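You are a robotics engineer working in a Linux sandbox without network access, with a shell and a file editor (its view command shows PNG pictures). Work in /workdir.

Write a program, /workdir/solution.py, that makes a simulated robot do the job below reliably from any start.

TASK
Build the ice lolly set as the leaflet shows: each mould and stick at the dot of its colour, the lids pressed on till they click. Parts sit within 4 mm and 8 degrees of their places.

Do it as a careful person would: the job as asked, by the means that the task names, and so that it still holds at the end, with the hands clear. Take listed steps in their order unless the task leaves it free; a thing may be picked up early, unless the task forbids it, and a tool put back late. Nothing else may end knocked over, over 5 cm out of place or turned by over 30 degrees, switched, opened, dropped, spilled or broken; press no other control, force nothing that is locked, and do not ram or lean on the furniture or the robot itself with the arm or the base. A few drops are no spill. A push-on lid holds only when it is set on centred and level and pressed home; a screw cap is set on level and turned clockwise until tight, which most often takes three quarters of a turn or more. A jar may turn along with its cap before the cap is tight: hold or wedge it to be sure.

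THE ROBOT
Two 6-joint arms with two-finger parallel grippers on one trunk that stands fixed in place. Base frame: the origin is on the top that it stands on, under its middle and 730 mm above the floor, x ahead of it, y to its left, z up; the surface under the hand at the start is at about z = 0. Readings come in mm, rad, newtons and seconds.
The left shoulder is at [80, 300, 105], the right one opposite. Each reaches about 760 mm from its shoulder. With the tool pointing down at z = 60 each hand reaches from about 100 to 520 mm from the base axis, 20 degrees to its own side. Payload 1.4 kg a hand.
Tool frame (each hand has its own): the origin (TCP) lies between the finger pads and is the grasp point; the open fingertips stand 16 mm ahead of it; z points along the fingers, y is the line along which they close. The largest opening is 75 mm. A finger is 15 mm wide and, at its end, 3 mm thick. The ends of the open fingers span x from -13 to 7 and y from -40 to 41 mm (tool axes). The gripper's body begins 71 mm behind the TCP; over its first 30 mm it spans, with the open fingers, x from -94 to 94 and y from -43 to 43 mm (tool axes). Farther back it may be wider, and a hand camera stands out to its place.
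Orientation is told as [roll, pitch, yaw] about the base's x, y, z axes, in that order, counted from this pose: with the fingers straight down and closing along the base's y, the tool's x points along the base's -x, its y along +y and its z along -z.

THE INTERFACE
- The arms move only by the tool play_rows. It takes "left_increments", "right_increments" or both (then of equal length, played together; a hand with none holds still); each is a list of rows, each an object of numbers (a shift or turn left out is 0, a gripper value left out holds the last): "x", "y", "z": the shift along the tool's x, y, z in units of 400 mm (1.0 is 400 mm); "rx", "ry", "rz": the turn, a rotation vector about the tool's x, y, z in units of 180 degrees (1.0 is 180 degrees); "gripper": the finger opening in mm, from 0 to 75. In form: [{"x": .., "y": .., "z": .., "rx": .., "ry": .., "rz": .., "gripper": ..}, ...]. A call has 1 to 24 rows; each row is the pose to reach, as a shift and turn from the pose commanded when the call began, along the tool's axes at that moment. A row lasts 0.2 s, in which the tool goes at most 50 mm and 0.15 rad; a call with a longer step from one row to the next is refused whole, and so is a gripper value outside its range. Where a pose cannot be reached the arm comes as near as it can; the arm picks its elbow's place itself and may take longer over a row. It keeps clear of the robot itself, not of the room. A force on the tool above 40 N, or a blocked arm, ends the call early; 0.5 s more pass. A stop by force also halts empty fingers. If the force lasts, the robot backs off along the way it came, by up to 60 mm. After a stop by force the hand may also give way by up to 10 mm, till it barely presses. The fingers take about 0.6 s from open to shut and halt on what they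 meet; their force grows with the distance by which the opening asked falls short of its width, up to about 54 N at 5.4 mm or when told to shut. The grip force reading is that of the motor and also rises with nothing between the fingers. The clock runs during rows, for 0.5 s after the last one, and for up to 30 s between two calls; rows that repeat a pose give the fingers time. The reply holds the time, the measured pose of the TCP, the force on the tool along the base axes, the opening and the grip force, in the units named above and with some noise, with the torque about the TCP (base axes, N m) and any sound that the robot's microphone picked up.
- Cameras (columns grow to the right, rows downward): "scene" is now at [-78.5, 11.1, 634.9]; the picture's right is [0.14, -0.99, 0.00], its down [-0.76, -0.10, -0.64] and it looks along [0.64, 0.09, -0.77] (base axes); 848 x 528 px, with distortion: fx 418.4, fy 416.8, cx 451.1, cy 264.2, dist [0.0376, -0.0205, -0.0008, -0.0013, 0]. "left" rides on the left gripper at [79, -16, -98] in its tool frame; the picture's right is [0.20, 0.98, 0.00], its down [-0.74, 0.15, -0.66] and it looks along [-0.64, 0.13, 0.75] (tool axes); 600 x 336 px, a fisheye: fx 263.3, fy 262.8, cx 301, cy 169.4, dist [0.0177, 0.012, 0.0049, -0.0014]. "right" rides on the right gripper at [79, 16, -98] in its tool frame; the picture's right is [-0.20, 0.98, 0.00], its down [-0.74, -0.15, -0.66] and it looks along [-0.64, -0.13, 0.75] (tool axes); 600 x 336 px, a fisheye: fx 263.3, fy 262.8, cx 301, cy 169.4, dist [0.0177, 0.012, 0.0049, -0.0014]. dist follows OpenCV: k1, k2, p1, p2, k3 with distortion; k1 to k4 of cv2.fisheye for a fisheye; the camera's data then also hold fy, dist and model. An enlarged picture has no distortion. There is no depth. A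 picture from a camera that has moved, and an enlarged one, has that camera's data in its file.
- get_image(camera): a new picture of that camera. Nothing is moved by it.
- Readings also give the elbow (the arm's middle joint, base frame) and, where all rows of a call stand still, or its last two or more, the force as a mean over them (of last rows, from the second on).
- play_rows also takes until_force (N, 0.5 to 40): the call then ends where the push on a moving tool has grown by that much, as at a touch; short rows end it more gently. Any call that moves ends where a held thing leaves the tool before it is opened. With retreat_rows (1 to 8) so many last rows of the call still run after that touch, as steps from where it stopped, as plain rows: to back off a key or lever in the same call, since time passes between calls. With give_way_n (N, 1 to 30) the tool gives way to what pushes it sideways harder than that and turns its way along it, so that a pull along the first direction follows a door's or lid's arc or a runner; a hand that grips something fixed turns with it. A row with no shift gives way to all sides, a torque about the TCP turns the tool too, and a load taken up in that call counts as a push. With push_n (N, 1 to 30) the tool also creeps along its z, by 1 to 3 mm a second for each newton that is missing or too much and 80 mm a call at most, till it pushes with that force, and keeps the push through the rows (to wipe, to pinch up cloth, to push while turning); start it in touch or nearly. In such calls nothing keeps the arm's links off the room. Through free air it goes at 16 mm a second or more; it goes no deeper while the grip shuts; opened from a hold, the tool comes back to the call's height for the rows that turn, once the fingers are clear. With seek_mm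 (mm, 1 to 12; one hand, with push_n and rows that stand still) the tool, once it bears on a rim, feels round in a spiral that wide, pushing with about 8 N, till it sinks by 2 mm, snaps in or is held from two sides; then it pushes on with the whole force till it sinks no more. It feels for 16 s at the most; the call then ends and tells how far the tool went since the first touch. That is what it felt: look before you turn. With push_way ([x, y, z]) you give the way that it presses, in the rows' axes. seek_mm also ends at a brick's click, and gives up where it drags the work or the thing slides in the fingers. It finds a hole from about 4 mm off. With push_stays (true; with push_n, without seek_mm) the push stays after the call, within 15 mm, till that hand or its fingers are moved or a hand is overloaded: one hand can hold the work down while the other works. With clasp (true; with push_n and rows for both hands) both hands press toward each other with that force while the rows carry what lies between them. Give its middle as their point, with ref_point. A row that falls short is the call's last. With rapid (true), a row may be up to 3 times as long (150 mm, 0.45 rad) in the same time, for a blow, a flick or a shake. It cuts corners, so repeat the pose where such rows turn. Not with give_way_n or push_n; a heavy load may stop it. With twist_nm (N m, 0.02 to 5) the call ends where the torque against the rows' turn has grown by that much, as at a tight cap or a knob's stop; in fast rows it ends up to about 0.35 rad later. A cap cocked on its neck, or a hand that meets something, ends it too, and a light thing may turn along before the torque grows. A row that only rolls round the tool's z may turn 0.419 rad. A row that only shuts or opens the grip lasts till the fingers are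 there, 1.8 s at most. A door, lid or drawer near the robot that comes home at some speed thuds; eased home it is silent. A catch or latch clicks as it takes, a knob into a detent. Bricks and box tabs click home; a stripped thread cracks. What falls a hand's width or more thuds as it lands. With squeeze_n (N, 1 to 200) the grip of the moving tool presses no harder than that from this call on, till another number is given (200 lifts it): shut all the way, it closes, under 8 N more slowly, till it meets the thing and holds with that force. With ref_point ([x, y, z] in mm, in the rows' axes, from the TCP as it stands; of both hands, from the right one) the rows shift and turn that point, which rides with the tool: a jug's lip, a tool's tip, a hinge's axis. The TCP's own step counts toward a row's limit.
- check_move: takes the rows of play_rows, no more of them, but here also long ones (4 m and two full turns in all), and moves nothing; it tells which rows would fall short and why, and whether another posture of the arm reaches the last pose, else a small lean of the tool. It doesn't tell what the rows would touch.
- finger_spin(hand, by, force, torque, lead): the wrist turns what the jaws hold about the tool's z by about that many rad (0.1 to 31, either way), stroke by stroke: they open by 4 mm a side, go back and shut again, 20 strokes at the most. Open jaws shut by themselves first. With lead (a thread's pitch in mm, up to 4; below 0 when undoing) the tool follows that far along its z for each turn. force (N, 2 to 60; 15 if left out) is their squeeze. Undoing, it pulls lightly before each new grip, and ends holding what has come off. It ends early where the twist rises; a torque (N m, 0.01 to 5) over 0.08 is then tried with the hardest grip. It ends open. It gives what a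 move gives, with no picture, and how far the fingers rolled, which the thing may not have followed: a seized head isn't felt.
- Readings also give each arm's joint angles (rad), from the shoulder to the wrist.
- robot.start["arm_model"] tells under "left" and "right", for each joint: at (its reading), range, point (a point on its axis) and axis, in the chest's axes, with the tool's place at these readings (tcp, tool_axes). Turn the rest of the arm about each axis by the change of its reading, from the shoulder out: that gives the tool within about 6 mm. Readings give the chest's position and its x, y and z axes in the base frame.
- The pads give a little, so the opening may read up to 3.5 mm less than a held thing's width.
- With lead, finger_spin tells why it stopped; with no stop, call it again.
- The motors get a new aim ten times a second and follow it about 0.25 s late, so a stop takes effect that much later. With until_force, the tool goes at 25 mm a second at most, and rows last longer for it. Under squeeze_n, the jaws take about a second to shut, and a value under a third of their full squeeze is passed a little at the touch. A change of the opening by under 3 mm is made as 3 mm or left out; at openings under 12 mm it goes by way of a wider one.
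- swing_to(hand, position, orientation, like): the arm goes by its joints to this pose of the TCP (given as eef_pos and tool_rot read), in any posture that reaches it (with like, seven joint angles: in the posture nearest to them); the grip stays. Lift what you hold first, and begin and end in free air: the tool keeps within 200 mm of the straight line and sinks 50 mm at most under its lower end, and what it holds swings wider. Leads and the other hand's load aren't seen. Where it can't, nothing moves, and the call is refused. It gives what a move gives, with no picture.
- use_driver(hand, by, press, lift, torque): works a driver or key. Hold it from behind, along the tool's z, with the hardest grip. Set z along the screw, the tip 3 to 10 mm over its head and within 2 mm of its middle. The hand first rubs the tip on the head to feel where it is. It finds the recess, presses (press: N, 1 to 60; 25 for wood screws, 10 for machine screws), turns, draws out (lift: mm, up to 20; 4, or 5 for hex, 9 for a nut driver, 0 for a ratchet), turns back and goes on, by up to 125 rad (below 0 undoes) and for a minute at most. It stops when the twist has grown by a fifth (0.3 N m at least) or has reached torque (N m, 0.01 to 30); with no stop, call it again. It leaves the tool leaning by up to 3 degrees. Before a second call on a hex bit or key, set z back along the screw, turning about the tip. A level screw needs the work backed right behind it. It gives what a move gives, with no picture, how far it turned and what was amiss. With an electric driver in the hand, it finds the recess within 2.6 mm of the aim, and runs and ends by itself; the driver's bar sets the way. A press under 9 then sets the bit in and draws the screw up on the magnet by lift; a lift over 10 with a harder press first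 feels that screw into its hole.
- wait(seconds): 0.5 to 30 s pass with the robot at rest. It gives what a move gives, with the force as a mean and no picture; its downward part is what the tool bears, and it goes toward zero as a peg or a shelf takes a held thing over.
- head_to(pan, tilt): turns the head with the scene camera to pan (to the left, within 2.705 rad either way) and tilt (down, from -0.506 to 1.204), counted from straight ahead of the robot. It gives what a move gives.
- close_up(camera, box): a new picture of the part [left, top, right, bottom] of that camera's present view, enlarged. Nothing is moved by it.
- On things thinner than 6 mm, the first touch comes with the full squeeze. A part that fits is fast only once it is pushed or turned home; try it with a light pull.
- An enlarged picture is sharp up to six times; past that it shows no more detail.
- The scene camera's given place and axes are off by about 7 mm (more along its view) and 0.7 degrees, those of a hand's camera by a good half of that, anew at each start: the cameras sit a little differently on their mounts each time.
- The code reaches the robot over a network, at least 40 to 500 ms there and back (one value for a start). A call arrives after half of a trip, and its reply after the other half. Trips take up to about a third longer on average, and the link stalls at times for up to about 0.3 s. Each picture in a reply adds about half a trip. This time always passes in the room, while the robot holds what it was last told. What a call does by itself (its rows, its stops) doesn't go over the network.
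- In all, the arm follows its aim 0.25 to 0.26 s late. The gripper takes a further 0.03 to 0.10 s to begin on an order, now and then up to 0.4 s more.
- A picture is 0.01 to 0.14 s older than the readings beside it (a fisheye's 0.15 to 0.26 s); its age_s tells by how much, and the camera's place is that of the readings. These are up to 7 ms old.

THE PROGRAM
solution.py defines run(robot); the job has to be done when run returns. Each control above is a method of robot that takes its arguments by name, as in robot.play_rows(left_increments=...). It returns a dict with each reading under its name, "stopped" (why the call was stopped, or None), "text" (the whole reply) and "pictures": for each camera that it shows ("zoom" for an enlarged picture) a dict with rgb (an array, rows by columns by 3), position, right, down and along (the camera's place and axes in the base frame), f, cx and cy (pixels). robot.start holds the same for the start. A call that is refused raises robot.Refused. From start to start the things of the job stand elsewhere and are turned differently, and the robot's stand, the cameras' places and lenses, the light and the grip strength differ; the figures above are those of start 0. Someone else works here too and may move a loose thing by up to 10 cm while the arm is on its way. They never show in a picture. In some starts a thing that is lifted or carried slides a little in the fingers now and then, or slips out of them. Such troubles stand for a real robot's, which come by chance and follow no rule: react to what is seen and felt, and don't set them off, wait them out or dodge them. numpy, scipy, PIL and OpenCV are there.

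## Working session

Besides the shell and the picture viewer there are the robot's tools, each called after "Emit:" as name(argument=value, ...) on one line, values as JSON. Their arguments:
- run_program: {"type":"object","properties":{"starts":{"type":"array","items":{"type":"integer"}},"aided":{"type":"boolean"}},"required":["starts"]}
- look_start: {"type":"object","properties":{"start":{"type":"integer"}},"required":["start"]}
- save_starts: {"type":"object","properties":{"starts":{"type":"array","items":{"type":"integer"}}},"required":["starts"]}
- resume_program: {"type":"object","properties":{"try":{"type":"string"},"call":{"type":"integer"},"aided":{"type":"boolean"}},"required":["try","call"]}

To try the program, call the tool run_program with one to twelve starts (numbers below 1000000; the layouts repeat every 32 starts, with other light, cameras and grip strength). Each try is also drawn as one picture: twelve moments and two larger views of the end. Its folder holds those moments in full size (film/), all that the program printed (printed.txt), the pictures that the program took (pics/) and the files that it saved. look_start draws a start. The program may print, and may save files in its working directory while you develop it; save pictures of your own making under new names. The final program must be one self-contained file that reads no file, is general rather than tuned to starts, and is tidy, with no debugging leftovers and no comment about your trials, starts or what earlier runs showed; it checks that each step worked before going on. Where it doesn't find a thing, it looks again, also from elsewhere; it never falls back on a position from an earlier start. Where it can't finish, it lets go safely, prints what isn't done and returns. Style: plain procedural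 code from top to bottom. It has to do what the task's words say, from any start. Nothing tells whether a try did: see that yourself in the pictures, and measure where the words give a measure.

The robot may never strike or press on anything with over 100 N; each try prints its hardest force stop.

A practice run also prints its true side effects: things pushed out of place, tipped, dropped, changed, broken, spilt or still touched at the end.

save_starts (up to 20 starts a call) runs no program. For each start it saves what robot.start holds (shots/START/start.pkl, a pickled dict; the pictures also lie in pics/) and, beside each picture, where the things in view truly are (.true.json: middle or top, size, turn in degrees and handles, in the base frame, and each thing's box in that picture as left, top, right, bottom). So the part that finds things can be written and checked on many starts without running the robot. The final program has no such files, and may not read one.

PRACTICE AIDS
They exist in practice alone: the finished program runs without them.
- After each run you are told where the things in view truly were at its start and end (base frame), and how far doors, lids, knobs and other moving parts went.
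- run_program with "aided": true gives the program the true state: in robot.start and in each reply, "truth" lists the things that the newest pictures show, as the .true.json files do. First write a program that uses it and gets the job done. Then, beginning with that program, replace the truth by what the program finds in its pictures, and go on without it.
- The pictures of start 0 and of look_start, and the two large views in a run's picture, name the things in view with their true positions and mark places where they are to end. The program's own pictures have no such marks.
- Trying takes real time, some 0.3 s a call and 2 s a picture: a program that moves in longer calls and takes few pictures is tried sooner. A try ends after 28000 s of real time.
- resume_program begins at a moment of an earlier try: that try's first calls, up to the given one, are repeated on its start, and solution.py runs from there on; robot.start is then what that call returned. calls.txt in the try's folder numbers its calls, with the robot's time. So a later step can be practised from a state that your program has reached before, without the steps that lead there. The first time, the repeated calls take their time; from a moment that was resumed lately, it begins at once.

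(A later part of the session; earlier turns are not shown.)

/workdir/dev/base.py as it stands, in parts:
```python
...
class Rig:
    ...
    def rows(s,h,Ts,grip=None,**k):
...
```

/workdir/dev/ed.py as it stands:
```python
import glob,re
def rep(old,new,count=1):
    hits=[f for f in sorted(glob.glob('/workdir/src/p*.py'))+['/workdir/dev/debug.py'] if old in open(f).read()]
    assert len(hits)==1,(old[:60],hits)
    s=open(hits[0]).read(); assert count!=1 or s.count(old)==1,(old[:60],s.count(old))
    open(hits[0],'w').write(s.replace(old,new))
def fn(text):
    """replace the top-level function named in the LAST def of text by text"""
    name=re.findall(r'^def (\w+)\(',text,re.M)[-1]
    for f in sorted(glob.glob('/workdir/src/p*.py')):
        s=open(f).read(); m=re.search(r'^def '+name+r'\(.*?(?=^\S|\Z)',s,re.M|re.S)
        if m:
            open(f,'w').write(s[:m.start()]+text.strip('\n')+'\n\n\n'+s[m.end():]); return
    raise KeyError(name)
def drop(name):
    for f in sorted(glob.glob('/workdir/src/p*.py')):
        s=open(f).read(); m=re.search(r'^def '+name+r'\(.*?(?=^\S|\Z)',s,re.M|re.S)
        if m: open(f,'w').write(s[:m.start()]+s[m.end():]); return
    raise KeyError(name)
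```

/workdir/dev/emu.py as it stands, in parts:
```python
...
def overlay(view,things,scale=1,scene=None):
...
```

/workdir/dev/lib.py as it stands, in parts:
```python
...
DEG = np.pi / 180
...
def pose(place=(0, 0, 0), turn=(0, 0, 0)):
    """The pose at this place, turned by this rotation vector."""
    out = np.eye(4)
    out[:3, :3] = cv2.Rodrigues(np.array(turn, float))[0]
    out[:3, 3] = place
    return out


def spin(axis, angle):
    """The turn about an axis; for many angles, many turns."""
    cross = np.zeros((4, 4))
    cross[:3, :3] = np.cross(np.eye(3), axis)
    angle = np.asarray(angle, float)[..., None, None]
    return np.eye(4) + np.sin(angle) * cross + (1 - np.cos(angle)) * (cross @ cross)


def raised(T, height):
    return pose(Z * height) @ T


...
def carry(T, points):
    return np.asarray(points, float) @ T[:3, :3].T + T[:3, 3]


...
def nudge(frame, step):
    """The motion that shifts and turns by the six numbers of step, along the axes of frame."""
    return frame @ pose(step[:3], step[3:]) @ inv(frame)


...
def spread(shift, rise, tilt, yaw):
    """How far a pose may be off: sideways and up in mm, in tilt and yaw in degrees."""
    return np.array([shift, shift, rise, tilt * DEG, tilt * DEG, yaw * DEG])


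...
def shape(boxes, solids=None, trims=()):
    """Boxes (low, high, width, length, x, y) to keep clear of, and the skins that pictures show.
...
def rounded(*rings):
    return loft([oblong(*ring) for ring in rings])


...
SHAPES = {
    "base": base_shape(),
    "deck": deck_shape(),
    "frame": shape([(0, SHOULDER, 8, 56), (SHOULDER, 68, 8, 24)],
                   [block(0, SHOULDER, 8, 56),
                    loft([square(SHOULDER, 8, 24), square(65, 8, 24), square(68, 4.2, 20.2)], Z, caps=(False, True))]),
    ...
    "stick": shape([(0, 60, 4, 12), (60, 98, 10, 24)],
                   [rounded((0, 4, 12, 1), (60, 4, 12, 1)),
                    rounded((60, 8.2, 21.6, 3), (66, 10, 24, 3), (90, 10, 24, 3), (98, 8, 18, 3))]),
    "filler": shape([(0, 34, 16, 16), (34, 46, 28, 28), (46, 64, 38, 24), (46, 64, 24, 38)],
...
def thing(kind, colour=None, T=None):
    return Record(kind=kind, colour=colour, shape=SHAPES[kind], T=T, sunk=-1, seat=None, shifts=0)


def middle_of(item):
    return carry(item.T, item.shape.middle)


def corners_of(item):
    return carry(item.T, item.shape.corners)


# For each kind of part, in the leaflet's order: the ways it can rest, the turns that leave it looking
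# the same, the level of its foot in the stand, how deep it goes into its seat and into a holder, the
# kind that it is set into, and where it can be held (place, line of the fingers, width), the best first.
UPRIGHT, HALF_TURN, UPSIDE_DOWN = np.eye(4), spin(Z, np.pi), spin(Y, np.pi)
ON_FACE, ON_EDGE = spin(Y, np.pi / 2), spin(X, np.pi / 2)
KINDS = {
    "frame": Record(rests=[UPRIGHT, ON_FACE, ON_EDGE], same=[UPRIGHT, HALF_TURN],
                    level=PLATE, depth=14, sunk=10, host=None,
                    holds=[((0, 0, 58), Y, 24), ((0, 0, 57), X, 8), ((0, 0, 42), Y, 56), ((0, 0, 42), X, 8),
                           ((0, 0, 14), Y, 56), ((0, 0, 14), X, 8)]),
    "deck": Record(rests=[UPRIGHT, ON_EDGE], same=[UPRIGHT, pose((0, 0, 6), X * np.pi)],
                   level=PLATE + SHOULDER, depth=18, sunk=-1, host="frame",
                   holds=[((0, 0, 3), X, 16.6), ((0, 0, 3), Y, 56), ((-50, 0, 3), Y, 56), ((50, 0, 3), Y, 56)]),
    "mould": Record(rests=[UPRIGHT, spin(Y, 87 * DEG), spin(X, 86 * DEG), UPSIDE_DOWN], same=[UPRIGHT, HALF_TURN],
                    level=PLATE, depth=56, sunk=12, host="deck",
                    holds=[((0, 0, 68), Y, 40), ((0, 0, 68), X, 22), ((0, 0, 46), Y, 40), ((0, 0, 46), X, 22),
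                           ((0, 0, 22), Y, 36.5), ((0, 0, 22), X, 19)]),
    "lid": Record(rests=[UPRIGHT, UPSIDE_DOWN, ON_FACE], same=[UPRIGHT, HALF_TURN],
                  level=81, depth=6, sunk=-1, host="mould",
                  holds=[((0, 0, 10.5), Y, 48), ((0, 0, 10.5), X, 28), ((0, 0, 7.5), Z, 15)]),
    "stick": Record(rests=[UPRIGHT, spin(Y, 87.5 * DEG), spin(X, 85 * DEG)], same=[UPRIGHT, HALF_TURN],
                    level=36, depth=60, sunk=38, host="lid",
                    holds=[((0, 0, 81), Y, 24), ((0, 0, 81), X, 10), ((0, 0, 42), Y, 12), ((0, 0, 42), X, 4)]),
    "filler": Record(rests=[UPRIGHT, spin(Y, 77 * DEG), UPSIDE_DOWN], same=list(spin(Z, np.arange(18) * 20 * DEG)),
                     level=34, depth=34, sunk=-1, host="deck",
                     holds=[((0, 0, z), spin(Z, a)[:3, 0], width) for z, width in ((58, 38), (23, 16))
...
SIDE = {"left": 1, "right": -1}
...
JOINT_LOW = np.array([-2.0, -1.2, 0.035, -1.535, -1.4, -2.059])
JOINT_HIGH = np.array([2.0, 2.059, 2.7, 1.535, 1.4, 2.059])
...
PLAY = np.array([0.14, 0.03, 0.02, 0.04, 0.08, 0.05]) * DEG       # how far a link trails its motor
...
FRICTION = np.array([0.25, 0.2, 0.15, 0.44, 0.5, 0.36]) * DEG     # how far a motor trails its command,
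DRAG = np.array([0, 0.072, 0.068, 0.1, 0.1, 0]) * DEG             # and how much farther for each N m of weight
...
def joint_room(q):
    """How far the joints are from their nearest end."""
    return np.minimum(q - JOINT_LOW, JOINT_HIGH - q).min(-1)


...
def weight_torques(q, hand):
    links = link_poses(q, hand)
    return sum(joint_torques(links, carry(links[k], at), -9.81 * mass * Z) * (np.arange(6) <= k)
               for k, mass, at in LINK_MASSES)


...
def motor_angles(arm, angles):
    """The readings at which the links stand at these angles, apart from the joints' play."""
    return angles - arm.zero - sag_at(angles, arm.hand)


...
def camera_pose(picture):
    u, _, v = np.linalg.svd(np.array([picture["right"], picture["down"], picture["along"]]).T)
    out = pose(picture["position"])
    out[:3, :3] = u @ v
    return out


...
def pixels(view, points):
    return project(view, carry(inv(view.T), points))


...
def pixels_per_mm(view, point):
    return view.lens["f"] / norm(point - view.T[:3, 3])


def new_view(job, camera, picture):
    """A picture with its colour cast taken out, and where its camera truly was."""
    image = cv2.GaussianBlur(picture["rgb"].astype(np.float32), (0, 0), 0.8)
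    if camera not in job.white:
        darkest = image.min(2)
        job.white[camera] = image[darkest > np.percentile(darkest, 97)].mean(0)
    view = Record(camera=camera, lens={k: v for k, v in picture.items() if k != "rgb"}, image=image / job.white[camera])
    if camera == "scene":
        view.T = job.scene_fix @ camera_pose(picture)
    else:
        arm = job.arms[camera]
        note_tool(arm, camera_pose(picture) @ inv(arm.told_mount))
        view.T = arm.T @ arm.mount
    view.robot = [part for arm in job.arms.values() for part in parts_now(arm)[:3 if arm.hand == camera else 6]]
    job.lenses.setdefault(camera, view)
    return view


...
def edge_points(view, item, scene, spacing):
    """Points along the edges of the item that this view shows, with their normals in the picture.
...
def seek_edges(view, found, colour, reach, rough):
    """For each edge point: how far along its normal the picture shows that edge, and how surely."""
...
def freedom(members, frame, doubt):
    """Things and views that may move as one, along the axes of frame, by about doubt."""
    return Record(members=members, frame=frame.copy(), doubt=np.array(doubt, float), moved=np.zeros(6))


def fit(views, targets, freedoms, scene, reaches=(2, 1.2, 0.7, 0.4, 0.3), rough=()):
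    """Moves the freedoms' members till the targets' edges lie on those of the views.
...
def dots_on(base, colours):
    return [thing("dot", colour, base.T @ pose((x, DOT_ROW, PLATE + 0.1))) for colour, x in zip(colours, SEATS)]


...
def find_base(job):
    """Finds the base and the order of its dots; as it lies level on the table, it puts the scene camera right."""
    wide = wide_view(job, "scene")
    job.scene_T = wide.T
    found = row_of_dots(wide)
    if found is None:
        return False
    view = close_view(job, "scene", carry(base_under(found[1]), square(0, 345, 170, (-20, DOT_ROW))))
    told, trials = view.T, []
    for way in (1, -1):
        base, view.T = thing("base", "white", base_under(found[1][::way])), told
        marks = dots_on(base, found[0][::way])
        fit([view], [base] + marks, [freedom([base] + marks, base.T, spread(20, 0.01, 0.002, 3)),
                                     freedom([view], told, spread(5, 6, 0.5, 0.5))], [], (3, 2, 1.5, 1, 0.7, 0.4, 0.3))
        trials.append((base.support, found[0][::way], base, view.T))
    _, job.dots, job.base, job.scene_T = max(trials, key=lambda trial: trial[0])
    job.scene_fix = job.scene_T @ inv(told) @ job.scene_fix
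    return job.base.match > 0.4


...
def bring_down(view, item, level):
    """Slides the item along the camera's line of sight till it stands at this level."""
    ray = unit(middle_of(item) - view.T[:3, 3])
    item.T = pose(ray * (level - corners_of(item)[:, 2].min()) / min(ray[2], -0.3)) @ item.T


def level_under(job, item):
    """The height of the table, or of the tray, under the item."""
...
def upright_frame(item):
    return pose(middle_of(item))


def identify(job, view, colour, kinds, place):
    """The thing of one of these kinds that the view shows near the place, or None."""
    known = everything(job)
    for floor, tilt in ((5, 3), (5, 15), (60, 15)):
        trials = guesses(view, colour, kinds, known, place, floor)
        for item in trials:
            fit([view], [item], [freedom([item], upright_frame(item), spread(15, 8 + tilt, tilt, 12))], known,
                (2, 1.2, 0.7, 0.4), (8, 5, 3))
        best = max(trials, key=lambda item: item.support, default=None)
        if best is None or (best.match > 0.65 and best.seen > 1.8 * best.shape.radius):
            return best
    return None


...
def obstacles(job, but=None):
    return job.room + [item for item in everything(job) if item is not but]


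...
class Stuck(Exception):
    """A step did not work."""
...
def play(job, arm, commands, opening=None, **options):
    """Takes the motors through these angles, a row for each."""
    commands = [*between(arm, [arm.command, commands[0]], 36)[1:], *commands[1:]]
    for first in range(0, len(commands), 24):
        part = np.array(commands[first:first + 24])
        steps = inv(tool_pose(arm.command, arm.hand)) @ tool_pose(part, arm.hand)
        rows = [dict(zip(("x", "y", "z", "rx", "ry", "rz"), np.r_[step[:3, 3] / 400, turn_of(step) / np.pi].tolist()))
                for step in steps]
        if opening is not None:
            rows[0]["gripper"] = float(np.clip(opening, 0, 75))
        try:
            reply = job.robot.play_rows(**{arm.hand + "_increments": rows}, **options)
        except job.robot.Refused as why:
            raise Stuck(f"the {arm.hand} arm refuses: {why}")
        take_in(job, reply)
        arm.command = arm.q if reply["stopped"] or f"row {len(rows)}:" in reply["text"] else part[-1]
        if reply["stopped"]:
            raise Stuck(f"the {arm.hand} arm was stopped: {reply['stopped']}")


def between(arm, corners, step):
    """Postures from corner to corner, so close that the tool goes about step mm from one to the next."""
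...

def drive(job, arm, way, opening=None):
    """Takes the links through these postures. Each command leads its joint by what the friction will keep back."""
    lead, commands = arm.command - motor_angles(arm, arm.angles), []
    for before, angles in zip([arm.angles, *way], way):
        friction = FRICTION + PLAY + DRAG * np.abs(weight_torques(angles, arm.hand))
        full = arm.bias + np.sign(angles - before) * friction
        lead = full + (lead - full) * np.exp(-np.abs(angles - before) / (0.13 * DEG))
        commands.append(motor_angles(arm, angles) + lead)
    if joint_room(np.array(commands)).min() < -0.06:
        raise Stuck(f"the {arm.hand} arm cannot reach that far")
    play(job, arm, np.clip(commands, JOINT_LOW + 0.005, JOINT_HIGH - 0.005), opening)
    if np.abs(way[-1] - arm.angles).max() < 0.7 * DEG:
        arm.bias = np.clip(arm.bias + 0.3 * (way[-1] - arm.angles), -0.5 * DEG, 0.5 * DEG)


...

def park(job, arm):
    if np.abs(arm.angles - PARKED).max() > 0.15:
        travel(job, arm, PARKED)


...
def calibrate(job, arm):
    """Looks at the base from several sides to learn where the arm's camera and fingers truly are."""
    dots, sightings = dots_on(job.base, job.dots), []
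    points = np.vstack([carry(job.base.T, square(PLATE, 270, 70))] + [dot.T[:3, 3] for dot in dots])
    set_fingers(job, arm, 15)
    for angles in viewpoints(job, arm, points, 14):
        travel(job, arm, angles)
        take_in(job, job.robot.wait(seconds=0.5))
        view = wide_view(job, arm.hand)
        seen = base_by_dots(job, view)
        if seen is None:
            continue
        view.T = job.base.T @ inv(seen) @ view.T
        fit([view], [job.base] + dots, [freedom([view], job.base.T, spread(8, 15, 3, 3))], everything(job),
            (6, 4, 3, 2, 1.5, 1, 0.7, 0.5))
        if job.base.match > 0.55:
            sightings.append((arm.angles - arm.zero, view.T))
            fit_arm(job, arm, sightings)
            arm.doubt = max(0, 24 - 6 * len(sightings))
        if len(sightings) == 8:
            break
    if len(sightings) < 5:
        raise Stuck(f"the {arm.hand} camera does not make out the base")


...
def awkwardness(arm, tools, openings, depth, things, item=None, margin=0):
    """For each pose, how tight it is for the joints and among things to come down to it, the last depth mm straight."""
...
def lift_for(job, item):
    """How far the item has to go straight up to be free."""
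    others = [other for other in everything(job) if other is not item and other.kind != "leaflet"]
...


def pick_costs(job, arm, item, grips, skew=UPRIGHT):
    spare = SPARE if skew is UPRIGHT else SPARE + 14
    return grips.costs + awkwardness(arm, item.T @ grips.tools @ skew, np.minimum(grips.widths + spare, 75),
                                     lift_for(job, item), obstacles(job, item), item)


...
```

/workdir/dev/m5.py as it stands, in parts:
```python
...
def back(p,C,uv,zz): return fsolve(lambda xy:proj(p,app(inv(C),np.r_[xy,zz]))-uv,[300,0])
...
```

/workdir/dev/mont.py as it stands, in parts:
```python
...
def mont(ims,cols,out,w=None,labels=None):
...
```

```bash
cd /workdir/dev; cat > g1.py <<'E'
from emu import *
V=pickle.load(open('/workdir/runs/027_start0/views.pkl','rb'))
ims=[]
for kind,colour,want,T,views in V:
    v=views[0]; v.image=np.float32(v.image)
    for p in v.robot: p.shape=S.SHAPES[p.kind]
    t=S.thing(kind,colour,T)
    S.fit([v],[t],[S.freedom([t],S.upright_frame(t),S.spread(3,3,3,3))],[],(3,2,1.2,.7,.4,.3))
    print(want,t.match,t.seen,S.pixels_per_mm(v,S.middle_of(t)),v.image.shape)
    uv=S.pixels(v,S.corners_of(t)); lo=np.int32(np.maximum(uv.min(0)-25,0)); hi=np.int32(uv.max(0)+25)
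    im=overlay(v,[t])[lo[1]:hi[1],lo[0]:hi[0]]
    c=np.zeros((640,640,3),np.uint8); s=640/max(im.shape[:2]); im=cv2.resize(im,None,fx=s,fy=s,interpolation=cv2.INTER_CUBIC)[:640,:640]; c[:im.shape[0],:im.shape[1]]=im; ims.append(c)
mont.mont(ims[:6],3,'/workdir/tmp/a.png',640)
E
python3 g1.py
```

```text
[1. 0. 0.] 0.923076923076923 192.93072343899797 4.2354554005985205 (600, 600, 3)
[0. 1. 0.] 0.744407690959434 158.8318327181269 4.135431776623798 (600, 600, 3)
[-1. -0. -0.] 0.803921568627451 218.88601421261356 4.194886522020212 (600, 600, 3)
[0.7 0.7 0. ] 0.8902439024390244 170.332252163448 4.333015322219226 (600, 600, 3)
[ 0.7  0.  -0.7] 0.7769800245236514 180.50459150801768 6.146637122523021 (600, 600, 3)
[ 0.   0.7 -0.7] 0.8921875000620881 154.83349938530017 5.56308542230812 (600, 600, 3)
[-0. -0. -1.] 0.5937975774995919 45.66670435142133 11.58861441919946 (600, 600, 3)
```

View /workdir/tmp/a.png

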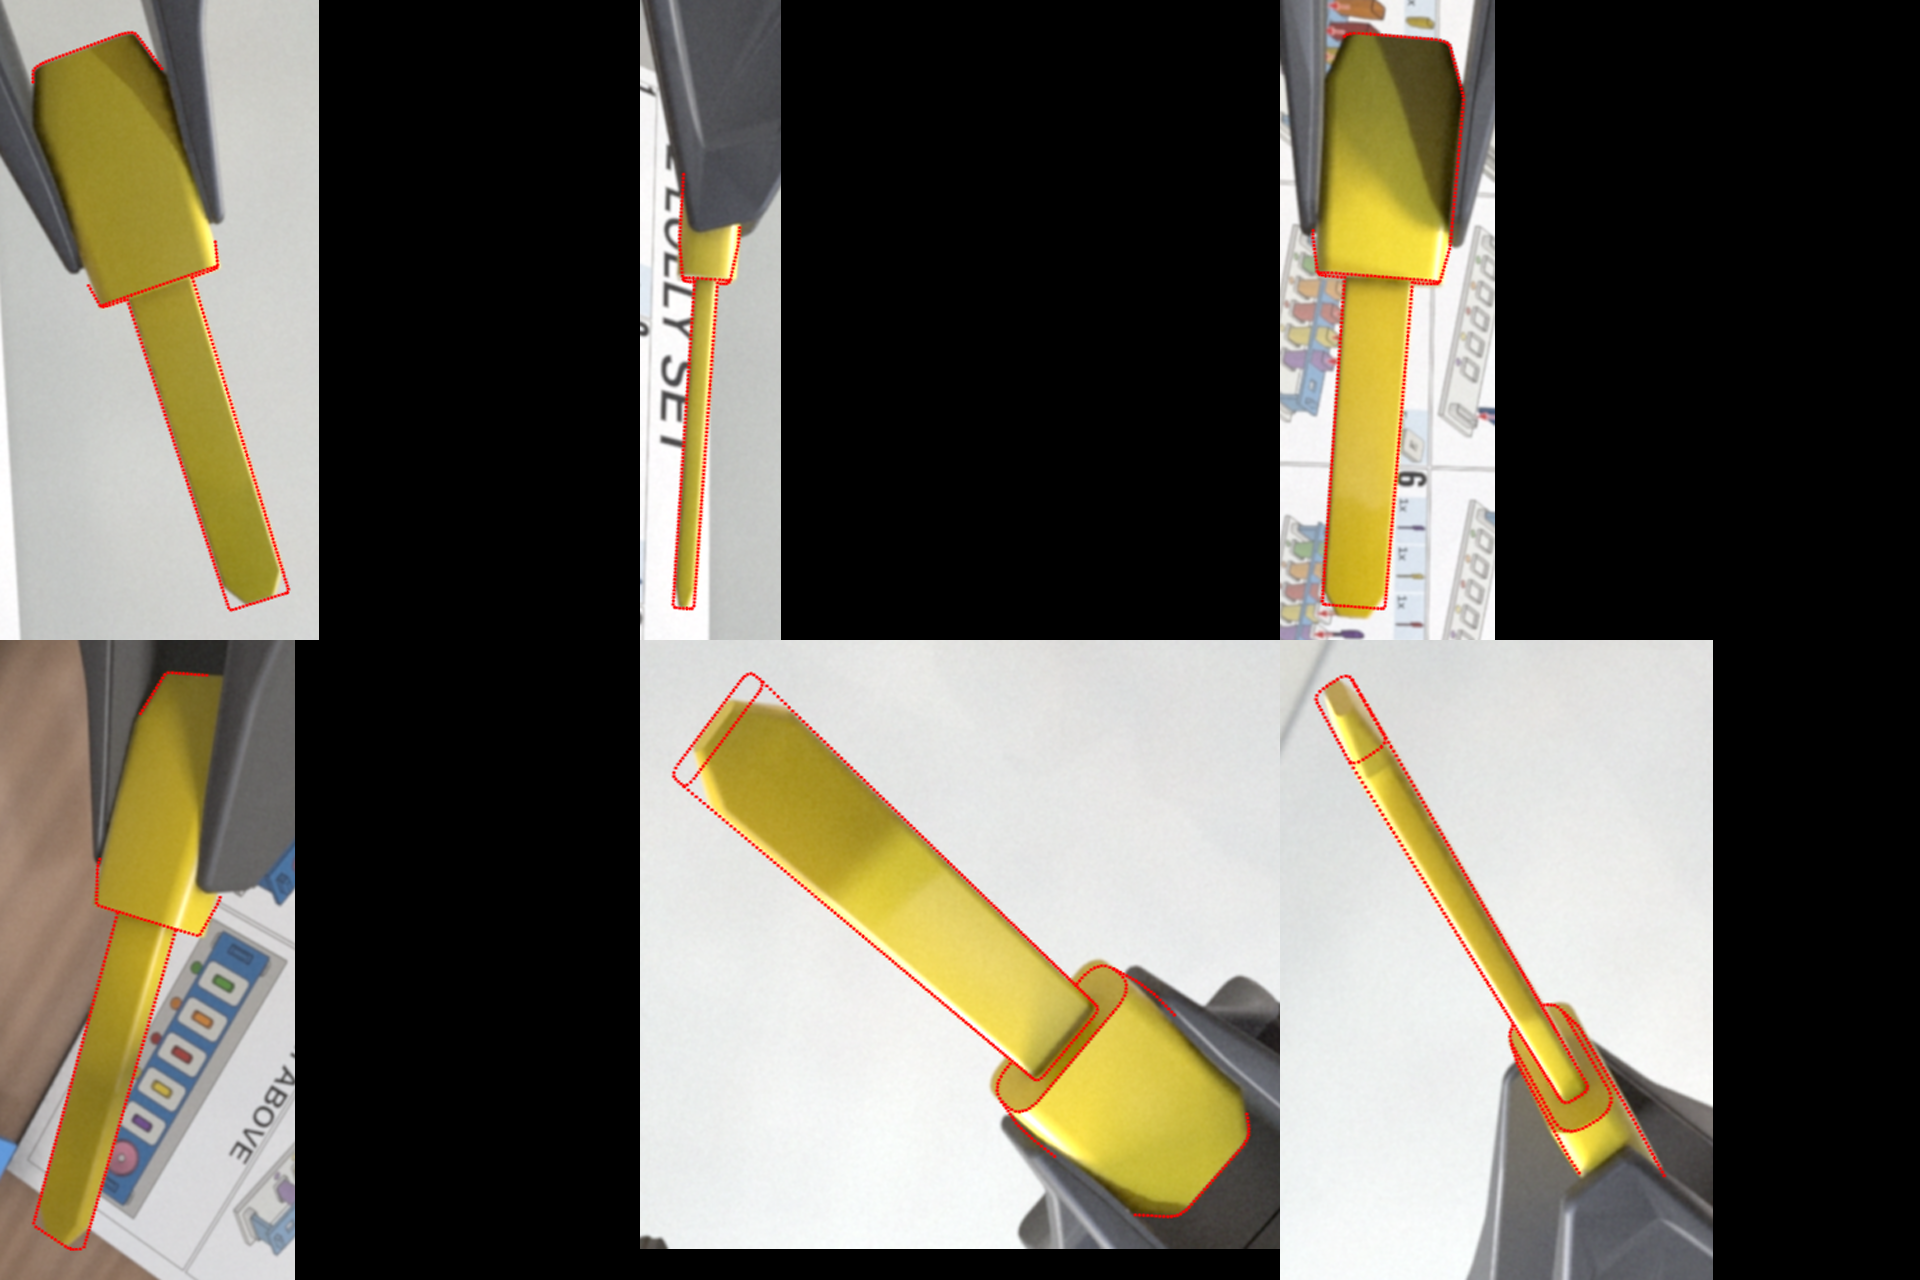

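```bash
cd /workdir/dev; cat > shapefit.py <<'E'
from emu import *
from scipy.optimize import least_squares
from scipy.spatial import cKDTree
def shapefit(make,D,free,obs,colour,kind,rounds=(1.2,.8,.5,.4,.3,.3),sd=1.0):
    """obs: list of (view,T)"""
    D=dict(D); D0=dict(D); Ts=[T for _,T in obs]
    for reach in rounds:
        sh=make(D); rows=[]
        shs=[make(dict(D,**{k:D[k]+.05})) for k in free]
        for i,(v,_) in enumerate(obs):
            t=S.thing(kind,colour,Ts[i]); t.shape=sh
            f=S.edge_points(v,t,[],4); sc=S.pixels_per_mm(v,S.middle_of(t)); miss,sure=S.seek_edges(v,f,colour,max(1,reach*sc),False)
            loc=S.carry(np.linalg.inv(t.T),f.points); a,b=sh.edges[:,0],sh.edges[:,1]; d=b-a
            u=np.clip(((loc[:,None]-a)*d).sum(2)/((d*d).sum(1)+1e-12),0,1); k=np.linalg.norm(a+u[...,None]*d-loc[:,None],axis=2).argmin(1); u=u[np.arange(len(k)),k][:,None]
            J=np.zeros((len(k),len(free)+6*len(obs)))
            for j,s2 in enumerate(shs):
                dp=((s2.edges[k,0]-a[k])*(1-u)+(s2.edges[k,1]-b[k])*u)/.05
                J[:,j]=((dp@t.T[:3,:3].T)*f.slope).sum(1)
            o=len(free)+6*i; J[:,o:o+3]=f.slope; J[:,o+3:o+6]=np.cross(f.points-S.middle_of(t),f.slope)
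            rows.append((J,miss,sure,np.full(len(k),max(1,reach*sc))))
        J,miss,sure,win=(np.concatenate(c) for c in zip(*rows))
        W=np.r_[np.full(len(free),sd**-2.),np.tile(S.spread(2,2,2,2)**-2,len(obs))]; x0=np.r_[[D[k]-D0[k] for k in free],np.zeros(6*len(obs))]; st=x0*0
        for _ in range(6):
            w=sure/(1+((miss-J@st)/win)**2)**2/2
            H=J.T@(J*w[:,None])+np.diag(W); st=np.linalg.solve(H,J.T@(w*miss)-W*x0)
        for j,k in enumerate(free): D[k]+=st[j]
        for i in range(len(obs)): o=len(free)+6*i; Ts[i]=S.nudge(S.pose(S.carry(Ts[i],sh.middle)),st[o:o+6])@Ts[i]
    sdv=np.sqrt(np.diag(np.linalg.inv(H)))
    print({k:f'{D[k]:.2f}±{sdv[j]:.2f}' for j,k in enumerate(free)})
    return D,Ts
def sheet(obs,Ts,sh,kind,colour,n=6,size=560):
    ims=[]
    for (v,_),T in zip(obs,Ts):
        t=S.thing(kind,colour,T); t.shape=sh
        uv=S.pixels(v,S.corners_of(t)); lo=np.int32(np.maximum(uv.min(0)-25,0)); hi=np.int32(uv.max(0)+25)
        im=overlay(v,[t])[lo[1]:hi[1],lo[0]:hi[0]]
        c=np.zeros((size,size,3),np.uint8); s=size/max(im.shape[:2]); im=cv2.resize(im,None,fx=s,fy=s,interpolation=cv2.INTER_CUBIC)[:size,:size]; c[:im.shape[0],:im.shape[1]]=im; ims.append(c)
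    mont.mont(ims[:n],3,'/workdir/tmp/a.png',size)
def load_views(run,kind):
    obs=[]
    for k,colour,want,T,views in pickle.load(open(glob.glob(f'/workdir/runs/{run}*/views.pkl')[0],'rb')):
        if k!=kind: continue
        v=views[0]; v.image=np.float32(v.image)
        for p in v.robot: p.shape=S.SHAPES[p.kind]
        t=S.thing(kind,colour,T); S.fit([v],[t],[S.freedom([t],S.upright_frame(t),S.spread(3,3,3,3))],[],(3,2,1.2,.7,.4,.3)); obs.append((v,t.T))
    return obs
E
cat > g2.py <<'E'
from shapefit import *
obs=load_views('027','stick')
def make(d): return S.shape([(0,60,4,12),(60,98,10,24)],[S.rounded((0,d['tw'],d['tl'],.5),(d['tz'],d['w'],d['l'],d['br']),(d['z1'],d['w'],d['l'],d['br'])),S.rounded((d['z1'],d['w1'],d['l1'],d['r']),(d['z2'],d['hw'],24,d['r']),(d['z3'],d['hw'],24,d['r']),(98,d['w4'],d['l4'],d['r']))])
D=dict(tw=2,tl=6,tz=5,w=3.6,l=12,br=.8,z1=60,w1=8.4,l1=22,r=2.5,z2=66,hw=10,z3=90,w4=8,l4=18)
D,Ts=shapefit(make,D,list(D),obs,'yellow','stick')
sheet(obs[1:],Ts[1:],make(D),'stick','yellow')
E
python3 g2.py
```

```text
{'tw': '2.09±0.05', 'tl': '5.86±0.14', 'tz': '5.24±0.16', 'w': '2.63±0.09', 'l': '12.05±0.12', 'br': '-0.33±0.18', 'z1': '60.23±0.11', 'w1': '10.14±0.07', 'l1': '22.35±0.13', 'r': '3.06±0.11', 'z2': '67.17±0.87', 'hw': '9.81±0.11', 'z3': '90.53±0.32', 'w4': '8.50±0.41', 'l4': '18.03±0.22'}
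```

View /workdir/tmp/a.png

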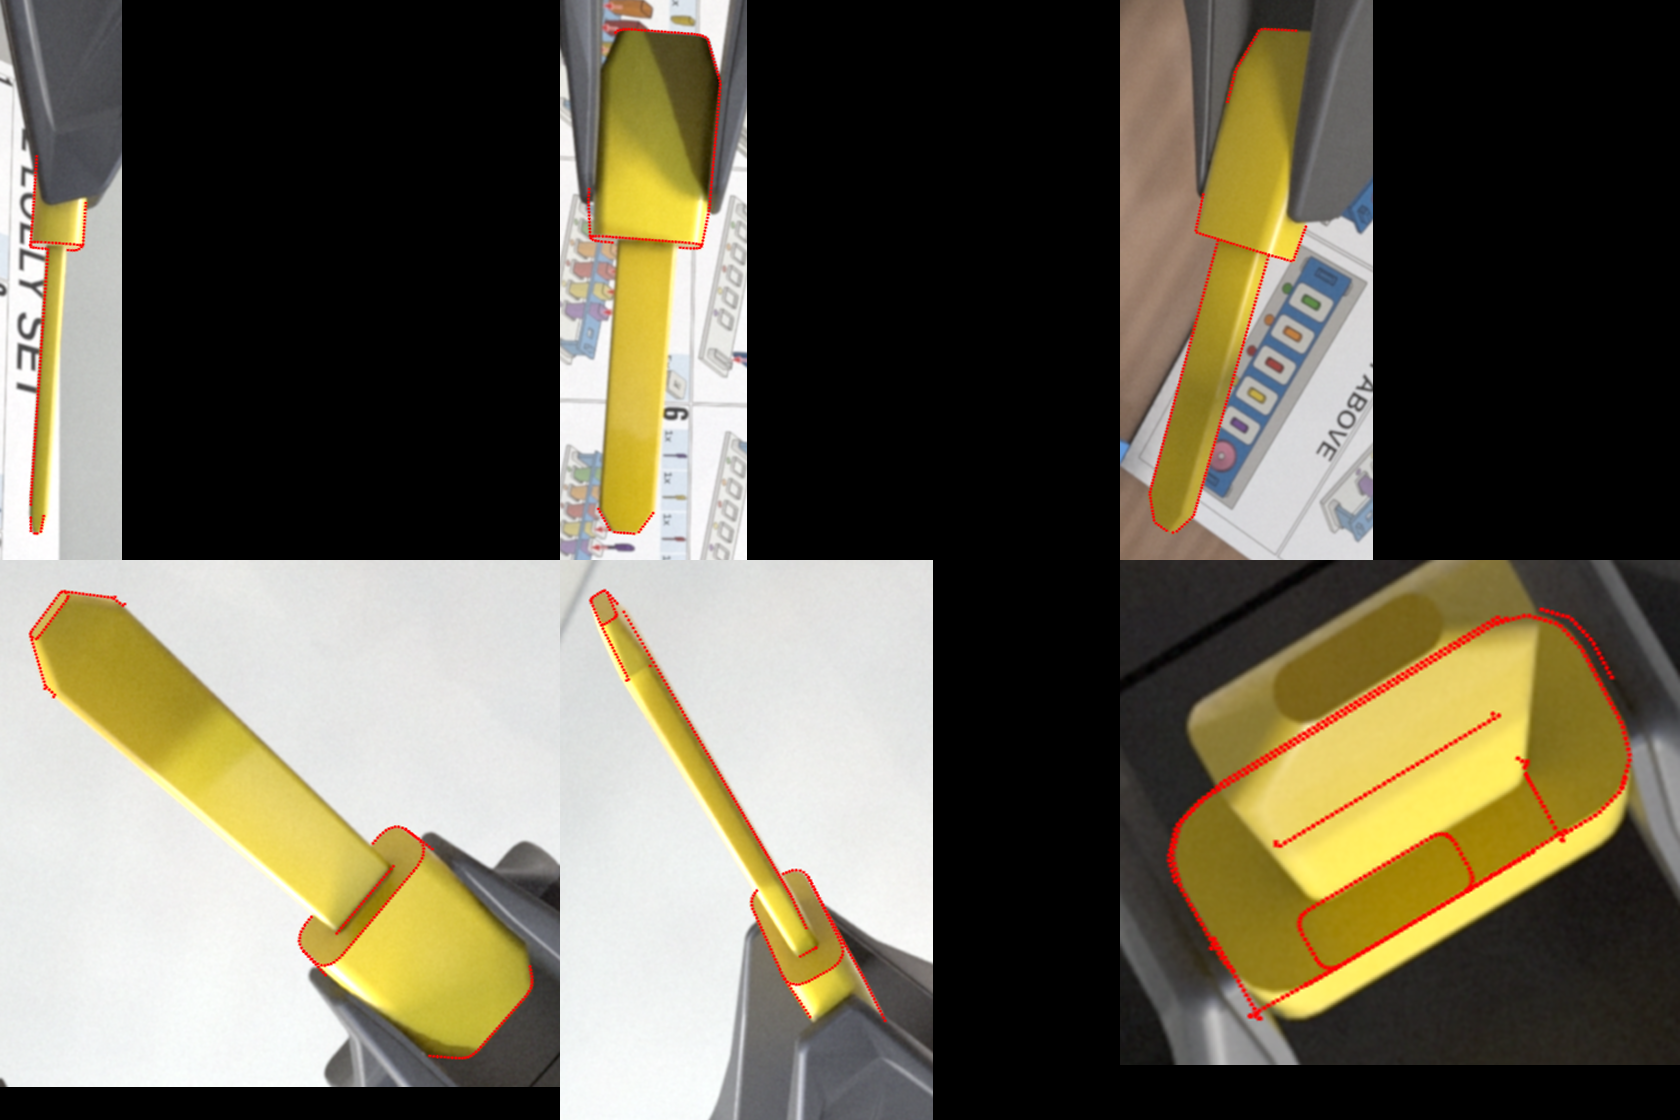

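```bash
cd /workdir/dev; cat > g2.py <<'E'
from shapefit import *
obs=load_views('027','stick')[:6]
def make(d): return S.shape([(0,60,4,12),(60,98,10,24)],[S.rounded((0,d['tw'],d['tl'],.8),(d['tz'],d['w'],d['l'],d['br']),(d['z1'],d['w'],d['l'],d['br'])),S.rounded((d['z1'],d['w1'],d['l1'],d['r']),(d['z2'],d['hw'],24,d['r']),(d['z3'],d['hw'],24,d['r']),(98,d['w4'],d['l4'],d['r']))])
D=dict(tw=2,tl=6,tz=5,w=3.6,l=12,br=1,z1=60,w1=10,l1=22,r=3,z2=66,hw=10,z3=90,w4=8,l4=18)
D,Ts=shapefit(make,D,[k for k in D if k!='br'],obs,'yellow','stick')
E
python3 g2.py
```

```text
{'tw': '1.88±0.14', 'tl': '5.82±0.15', 'tz': '5.00±0.12', 'w': '3.69±0.05', 'l': '11.92±0.05', 'z1': '59.86±0.11', 'w1': '9.97±0.09', 'l1': '21.78±0.15', 'r': '3.15±0.19', 'z2': '68.01±0.69', 'hw': '9.42±0.15', 'z3': '90.24±0.34', 'w4': '8.03±0.42', 'l4': '17.93±0.23'}
```

```bash
cd /workdir/dev; cp -r ../src ../src_bak1; cat > ch1.py <<'E'
from ed import *
rep('''                   [rounded((0, 4, 12, 1), (60, 4, 12, 1)),
                    rounded((60, 8.2, 21.6, 3), (66, 10, 24, 3), (90, 10, 24, 3), (98, 8, 18, 3))]),''',
'''                   [rounded((0, 2, 6, 0.9), (5, 3.9, 12, 1.1), (60, 3.9, 12, 1.1)),
                    rounded((60, 10, 22, 3), (67, 10, 24, 3), (90, 10, 24, 3), (98, 8, 18, 3))]),''')
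rep('''# For each kind of part, in the leaflet's order: the ways it can rest, the turns that leave it looking
# the same, the level''','''# For each kind of part, in the leaflet's order: the ways it can rest and which of them are steady, the
# turns that leave it looking the same, the level''')
rep('''the level of its foot in the stand, how deep it goes into its seat and into a holder, the
# kind that it is set into, and where it can be held (place, line of the fingers, width), the best first.''',
'''the level of its foot in the stand, how deep it goes into its
# seat and into a holder, the kind that it is set into, and where it can be held (place, line of the
# fingers, width), the best first.''')
rep('rests=[UPRIGHT, ON_FACE, ON_EDGE], same','rests=[UPRIGHT, ON_FACE, ON_EDGE], steady=[1], same')
rep('rests=[UPRIGHT, ON_EDGE], same','rests=[UPRIGHT, ON_EDGE], steady=[0], same')
rep('''spin(X, 86 * DEG), UPSIDE_DOWN], same=[UPRIGHT, HALF_TURN],
                    level''','''spin(X, 86 * DEG), UPSIDE_DOWN], steady=[0, 1, 2, 3],
                    same=[UPRIGHT, HALF_TURN], level''')
rep('rests=[UPRIGHT, UPSIDE_DOWN, ON_FACE], same','rests=[UPRIGHT, UPSIDE_DOWN, ON_FACE], steady=[0, 1], same')
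rep('spin(X, 85 * DEG)], same','spin(X, 85 * DEG)], steady=[1], same')
rep('''spin(Y, 77 * DEG), UPSIDE_DOWN], same=list(spin(Z, np.arange(18) * 20 * DEG)),
                     level''','''spin(Y, 77 * DEG), UPSIDE_DOWN], steady=[1, 2],
                     same=list(spin(Z, np.arange(18) * 20 * DEG)), level''')
# cameras
rep('view.T = job.scene_fix @ camera_pose(picture)','view.T = job.scene_T = camera_pose(picture) @ job.scene_mount')
rep('''    job.scene_T = wide.T
''','')
rep('job.scene_fix = job.scene_T @ inv(told) @ job.scene_fix','job.scene_mount = job.scene_mount @ inv(told) @ job.scene_T')
# motion
rep('commands = [*between(arm, [arm.command, commands[0]], 36)[1:], *commands[1:]]','commands = between(arm, [arm.command, *commands], 40)[1:]')
fn('''
def drive(job, arm, way, opening=None):
    """Takes the links through these postures. Each command leads its joint by what the friction will keep back."""
    gone, commands = np.zeros(6), []
    for before, angles in zip([arm.angles, *way], way):
        gone = angles - before + gone * (gone * (angles - before) > 0)
        friction = FRICTION + PLAY + DRAG * np.abs(weight_torques(angles, arm.hand))
        commands.append(motor_angles(arm, angles) + arm.bias + friction * np.tanh(gone / (0.2 * DEG)))
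    if joint_room(np.array(commands)).min() < -0.06:
        raise Stuck(f"the {arm.hand} arm cannot reach that far")
    play(job, arm, np.clip(commands, JOINT_LOW + 0.005, JOINT_HIGH - 0.005), opening)
    if np.abs(way[-1] - arm.angles).max() < 0.7 * DEG:
        arm.bias = np.clip(arm.bias + 0.2 * (way[-1] - arm.angles), -0.4 * DEG, 0.4 * DEG)
''')
fn('''
def lost_hold(arm):
    return arm.held is not None and arm.opening < max(arm.width / 2, arm.width - 7)


def check_hold(arm):
    if lost_hold(arm):
        raise Stuck(f"the {arm.held.colour} {arm.held.kind} has left the fingers")
''')
rep('''    dots, sightings = dots_on(job.base, job.dots), []
''','''    dots, sightings, arm.doubt = dots_on(job.base, job.dots), [], 30
''')
rep('''    if len(sightings) < 5:
        raise Stuck(f"the {arm.hand} camera does not make out the base")''','''    park(job, arm)
    return len(sightings) >= 5''')
rep('''"""Looks at the base from several sides to learn where the arm's camera and fingers truly are."""''',
'''"""Looks at the base from several sides to learn where the camera and fingers truly are; says whether it could."""''')
# survey
fn('''
def put_at_rest(job, item):
    """A loose part that very nearly rests in one of its usual ways is taken to do so exactly."""
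    ups = np.array([(rest @ same)[2, :3] for rest in KINDS[item.kind].rests for same in KINDS[item.kind].same])
    lean = np.cross(item.T[:3, :3] @ ups[(ups @ item.T[2, :3]).argmax()], Z)
    if norm(lean) < 7 * DEG and abs(corners_of(item)[:, 2].min() - level_under(job, item)) < 5:
        item.T = nudge(upright_frame(item), np.r_[0, 0, 0, lean]) @ item.T
        item.T = raised(item.T, level_under(job, item) - corners_of(item)[:, 2].min())


def put_on_its_level(job, view, item):
    for _ in range(2):
        level = level_under(job, item)
        if abs(corners_of(item)[:, 2].min() - level) < 25:
            bring_down(view, item, level)
            put_at_rest(job, item)
''')
rep('''        best = max(trials, key=lambda item: item.support, default=None)
        if best is None or (best.match > 0.65 and best.seen > 1.8 * best.shape.radius):
            return best''','''        if not trials:
            return None
        best = max(trials, key=lambda item: item.support)
        if best.match > 0.65 and best.seen > 1.8 * best.shape.radius and corners_of(best)[:, 2].min() > -20:
            return best''')
# planning
rep('''    return grips.costs + awkwardness(arm, item.T @ grips.tools @ skew, np.minimum(grips.widths + spare, 75),
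                                     lift_for(job, item), obstacles(job, item), item)''',
'''    tools = item.T @ grips.tools @ skew
    stretch = norm(middle_of(item)[:2] - (60, 300 * SIDE[arm.hand])) / 560
    return (grips.costs + stretch ** 4 + 0.5 * (1 + tools[:, 2, 2])
            + awkwardness(arm, tools, np.minimum(grips.widths + spare, 75), lift_for(job, item), obstacles(job, item), item))''')
E
python3 ch1.py; grep -n "scene_fix" ../src/*.py emu.py debug.py
```

```text
../src/p8_work.py:286:                 scene_fix=np.eye(4), parts=[], fixtures=[], room=[thing("table", T=UPRIGHT), thing("trunk", T=UPRIGHT)],
emu.py:21:    job=S.Record(robot=e,arms={h:S.new_arm(e.start,h) for h in S.SIDE},white={},lenses={},scene_fix=np.eye(4),parts=[],fixtures=[],room=[S.thing('table',T=np.eye(4)),S.thing('trunk',T=np.eye(4))])
```

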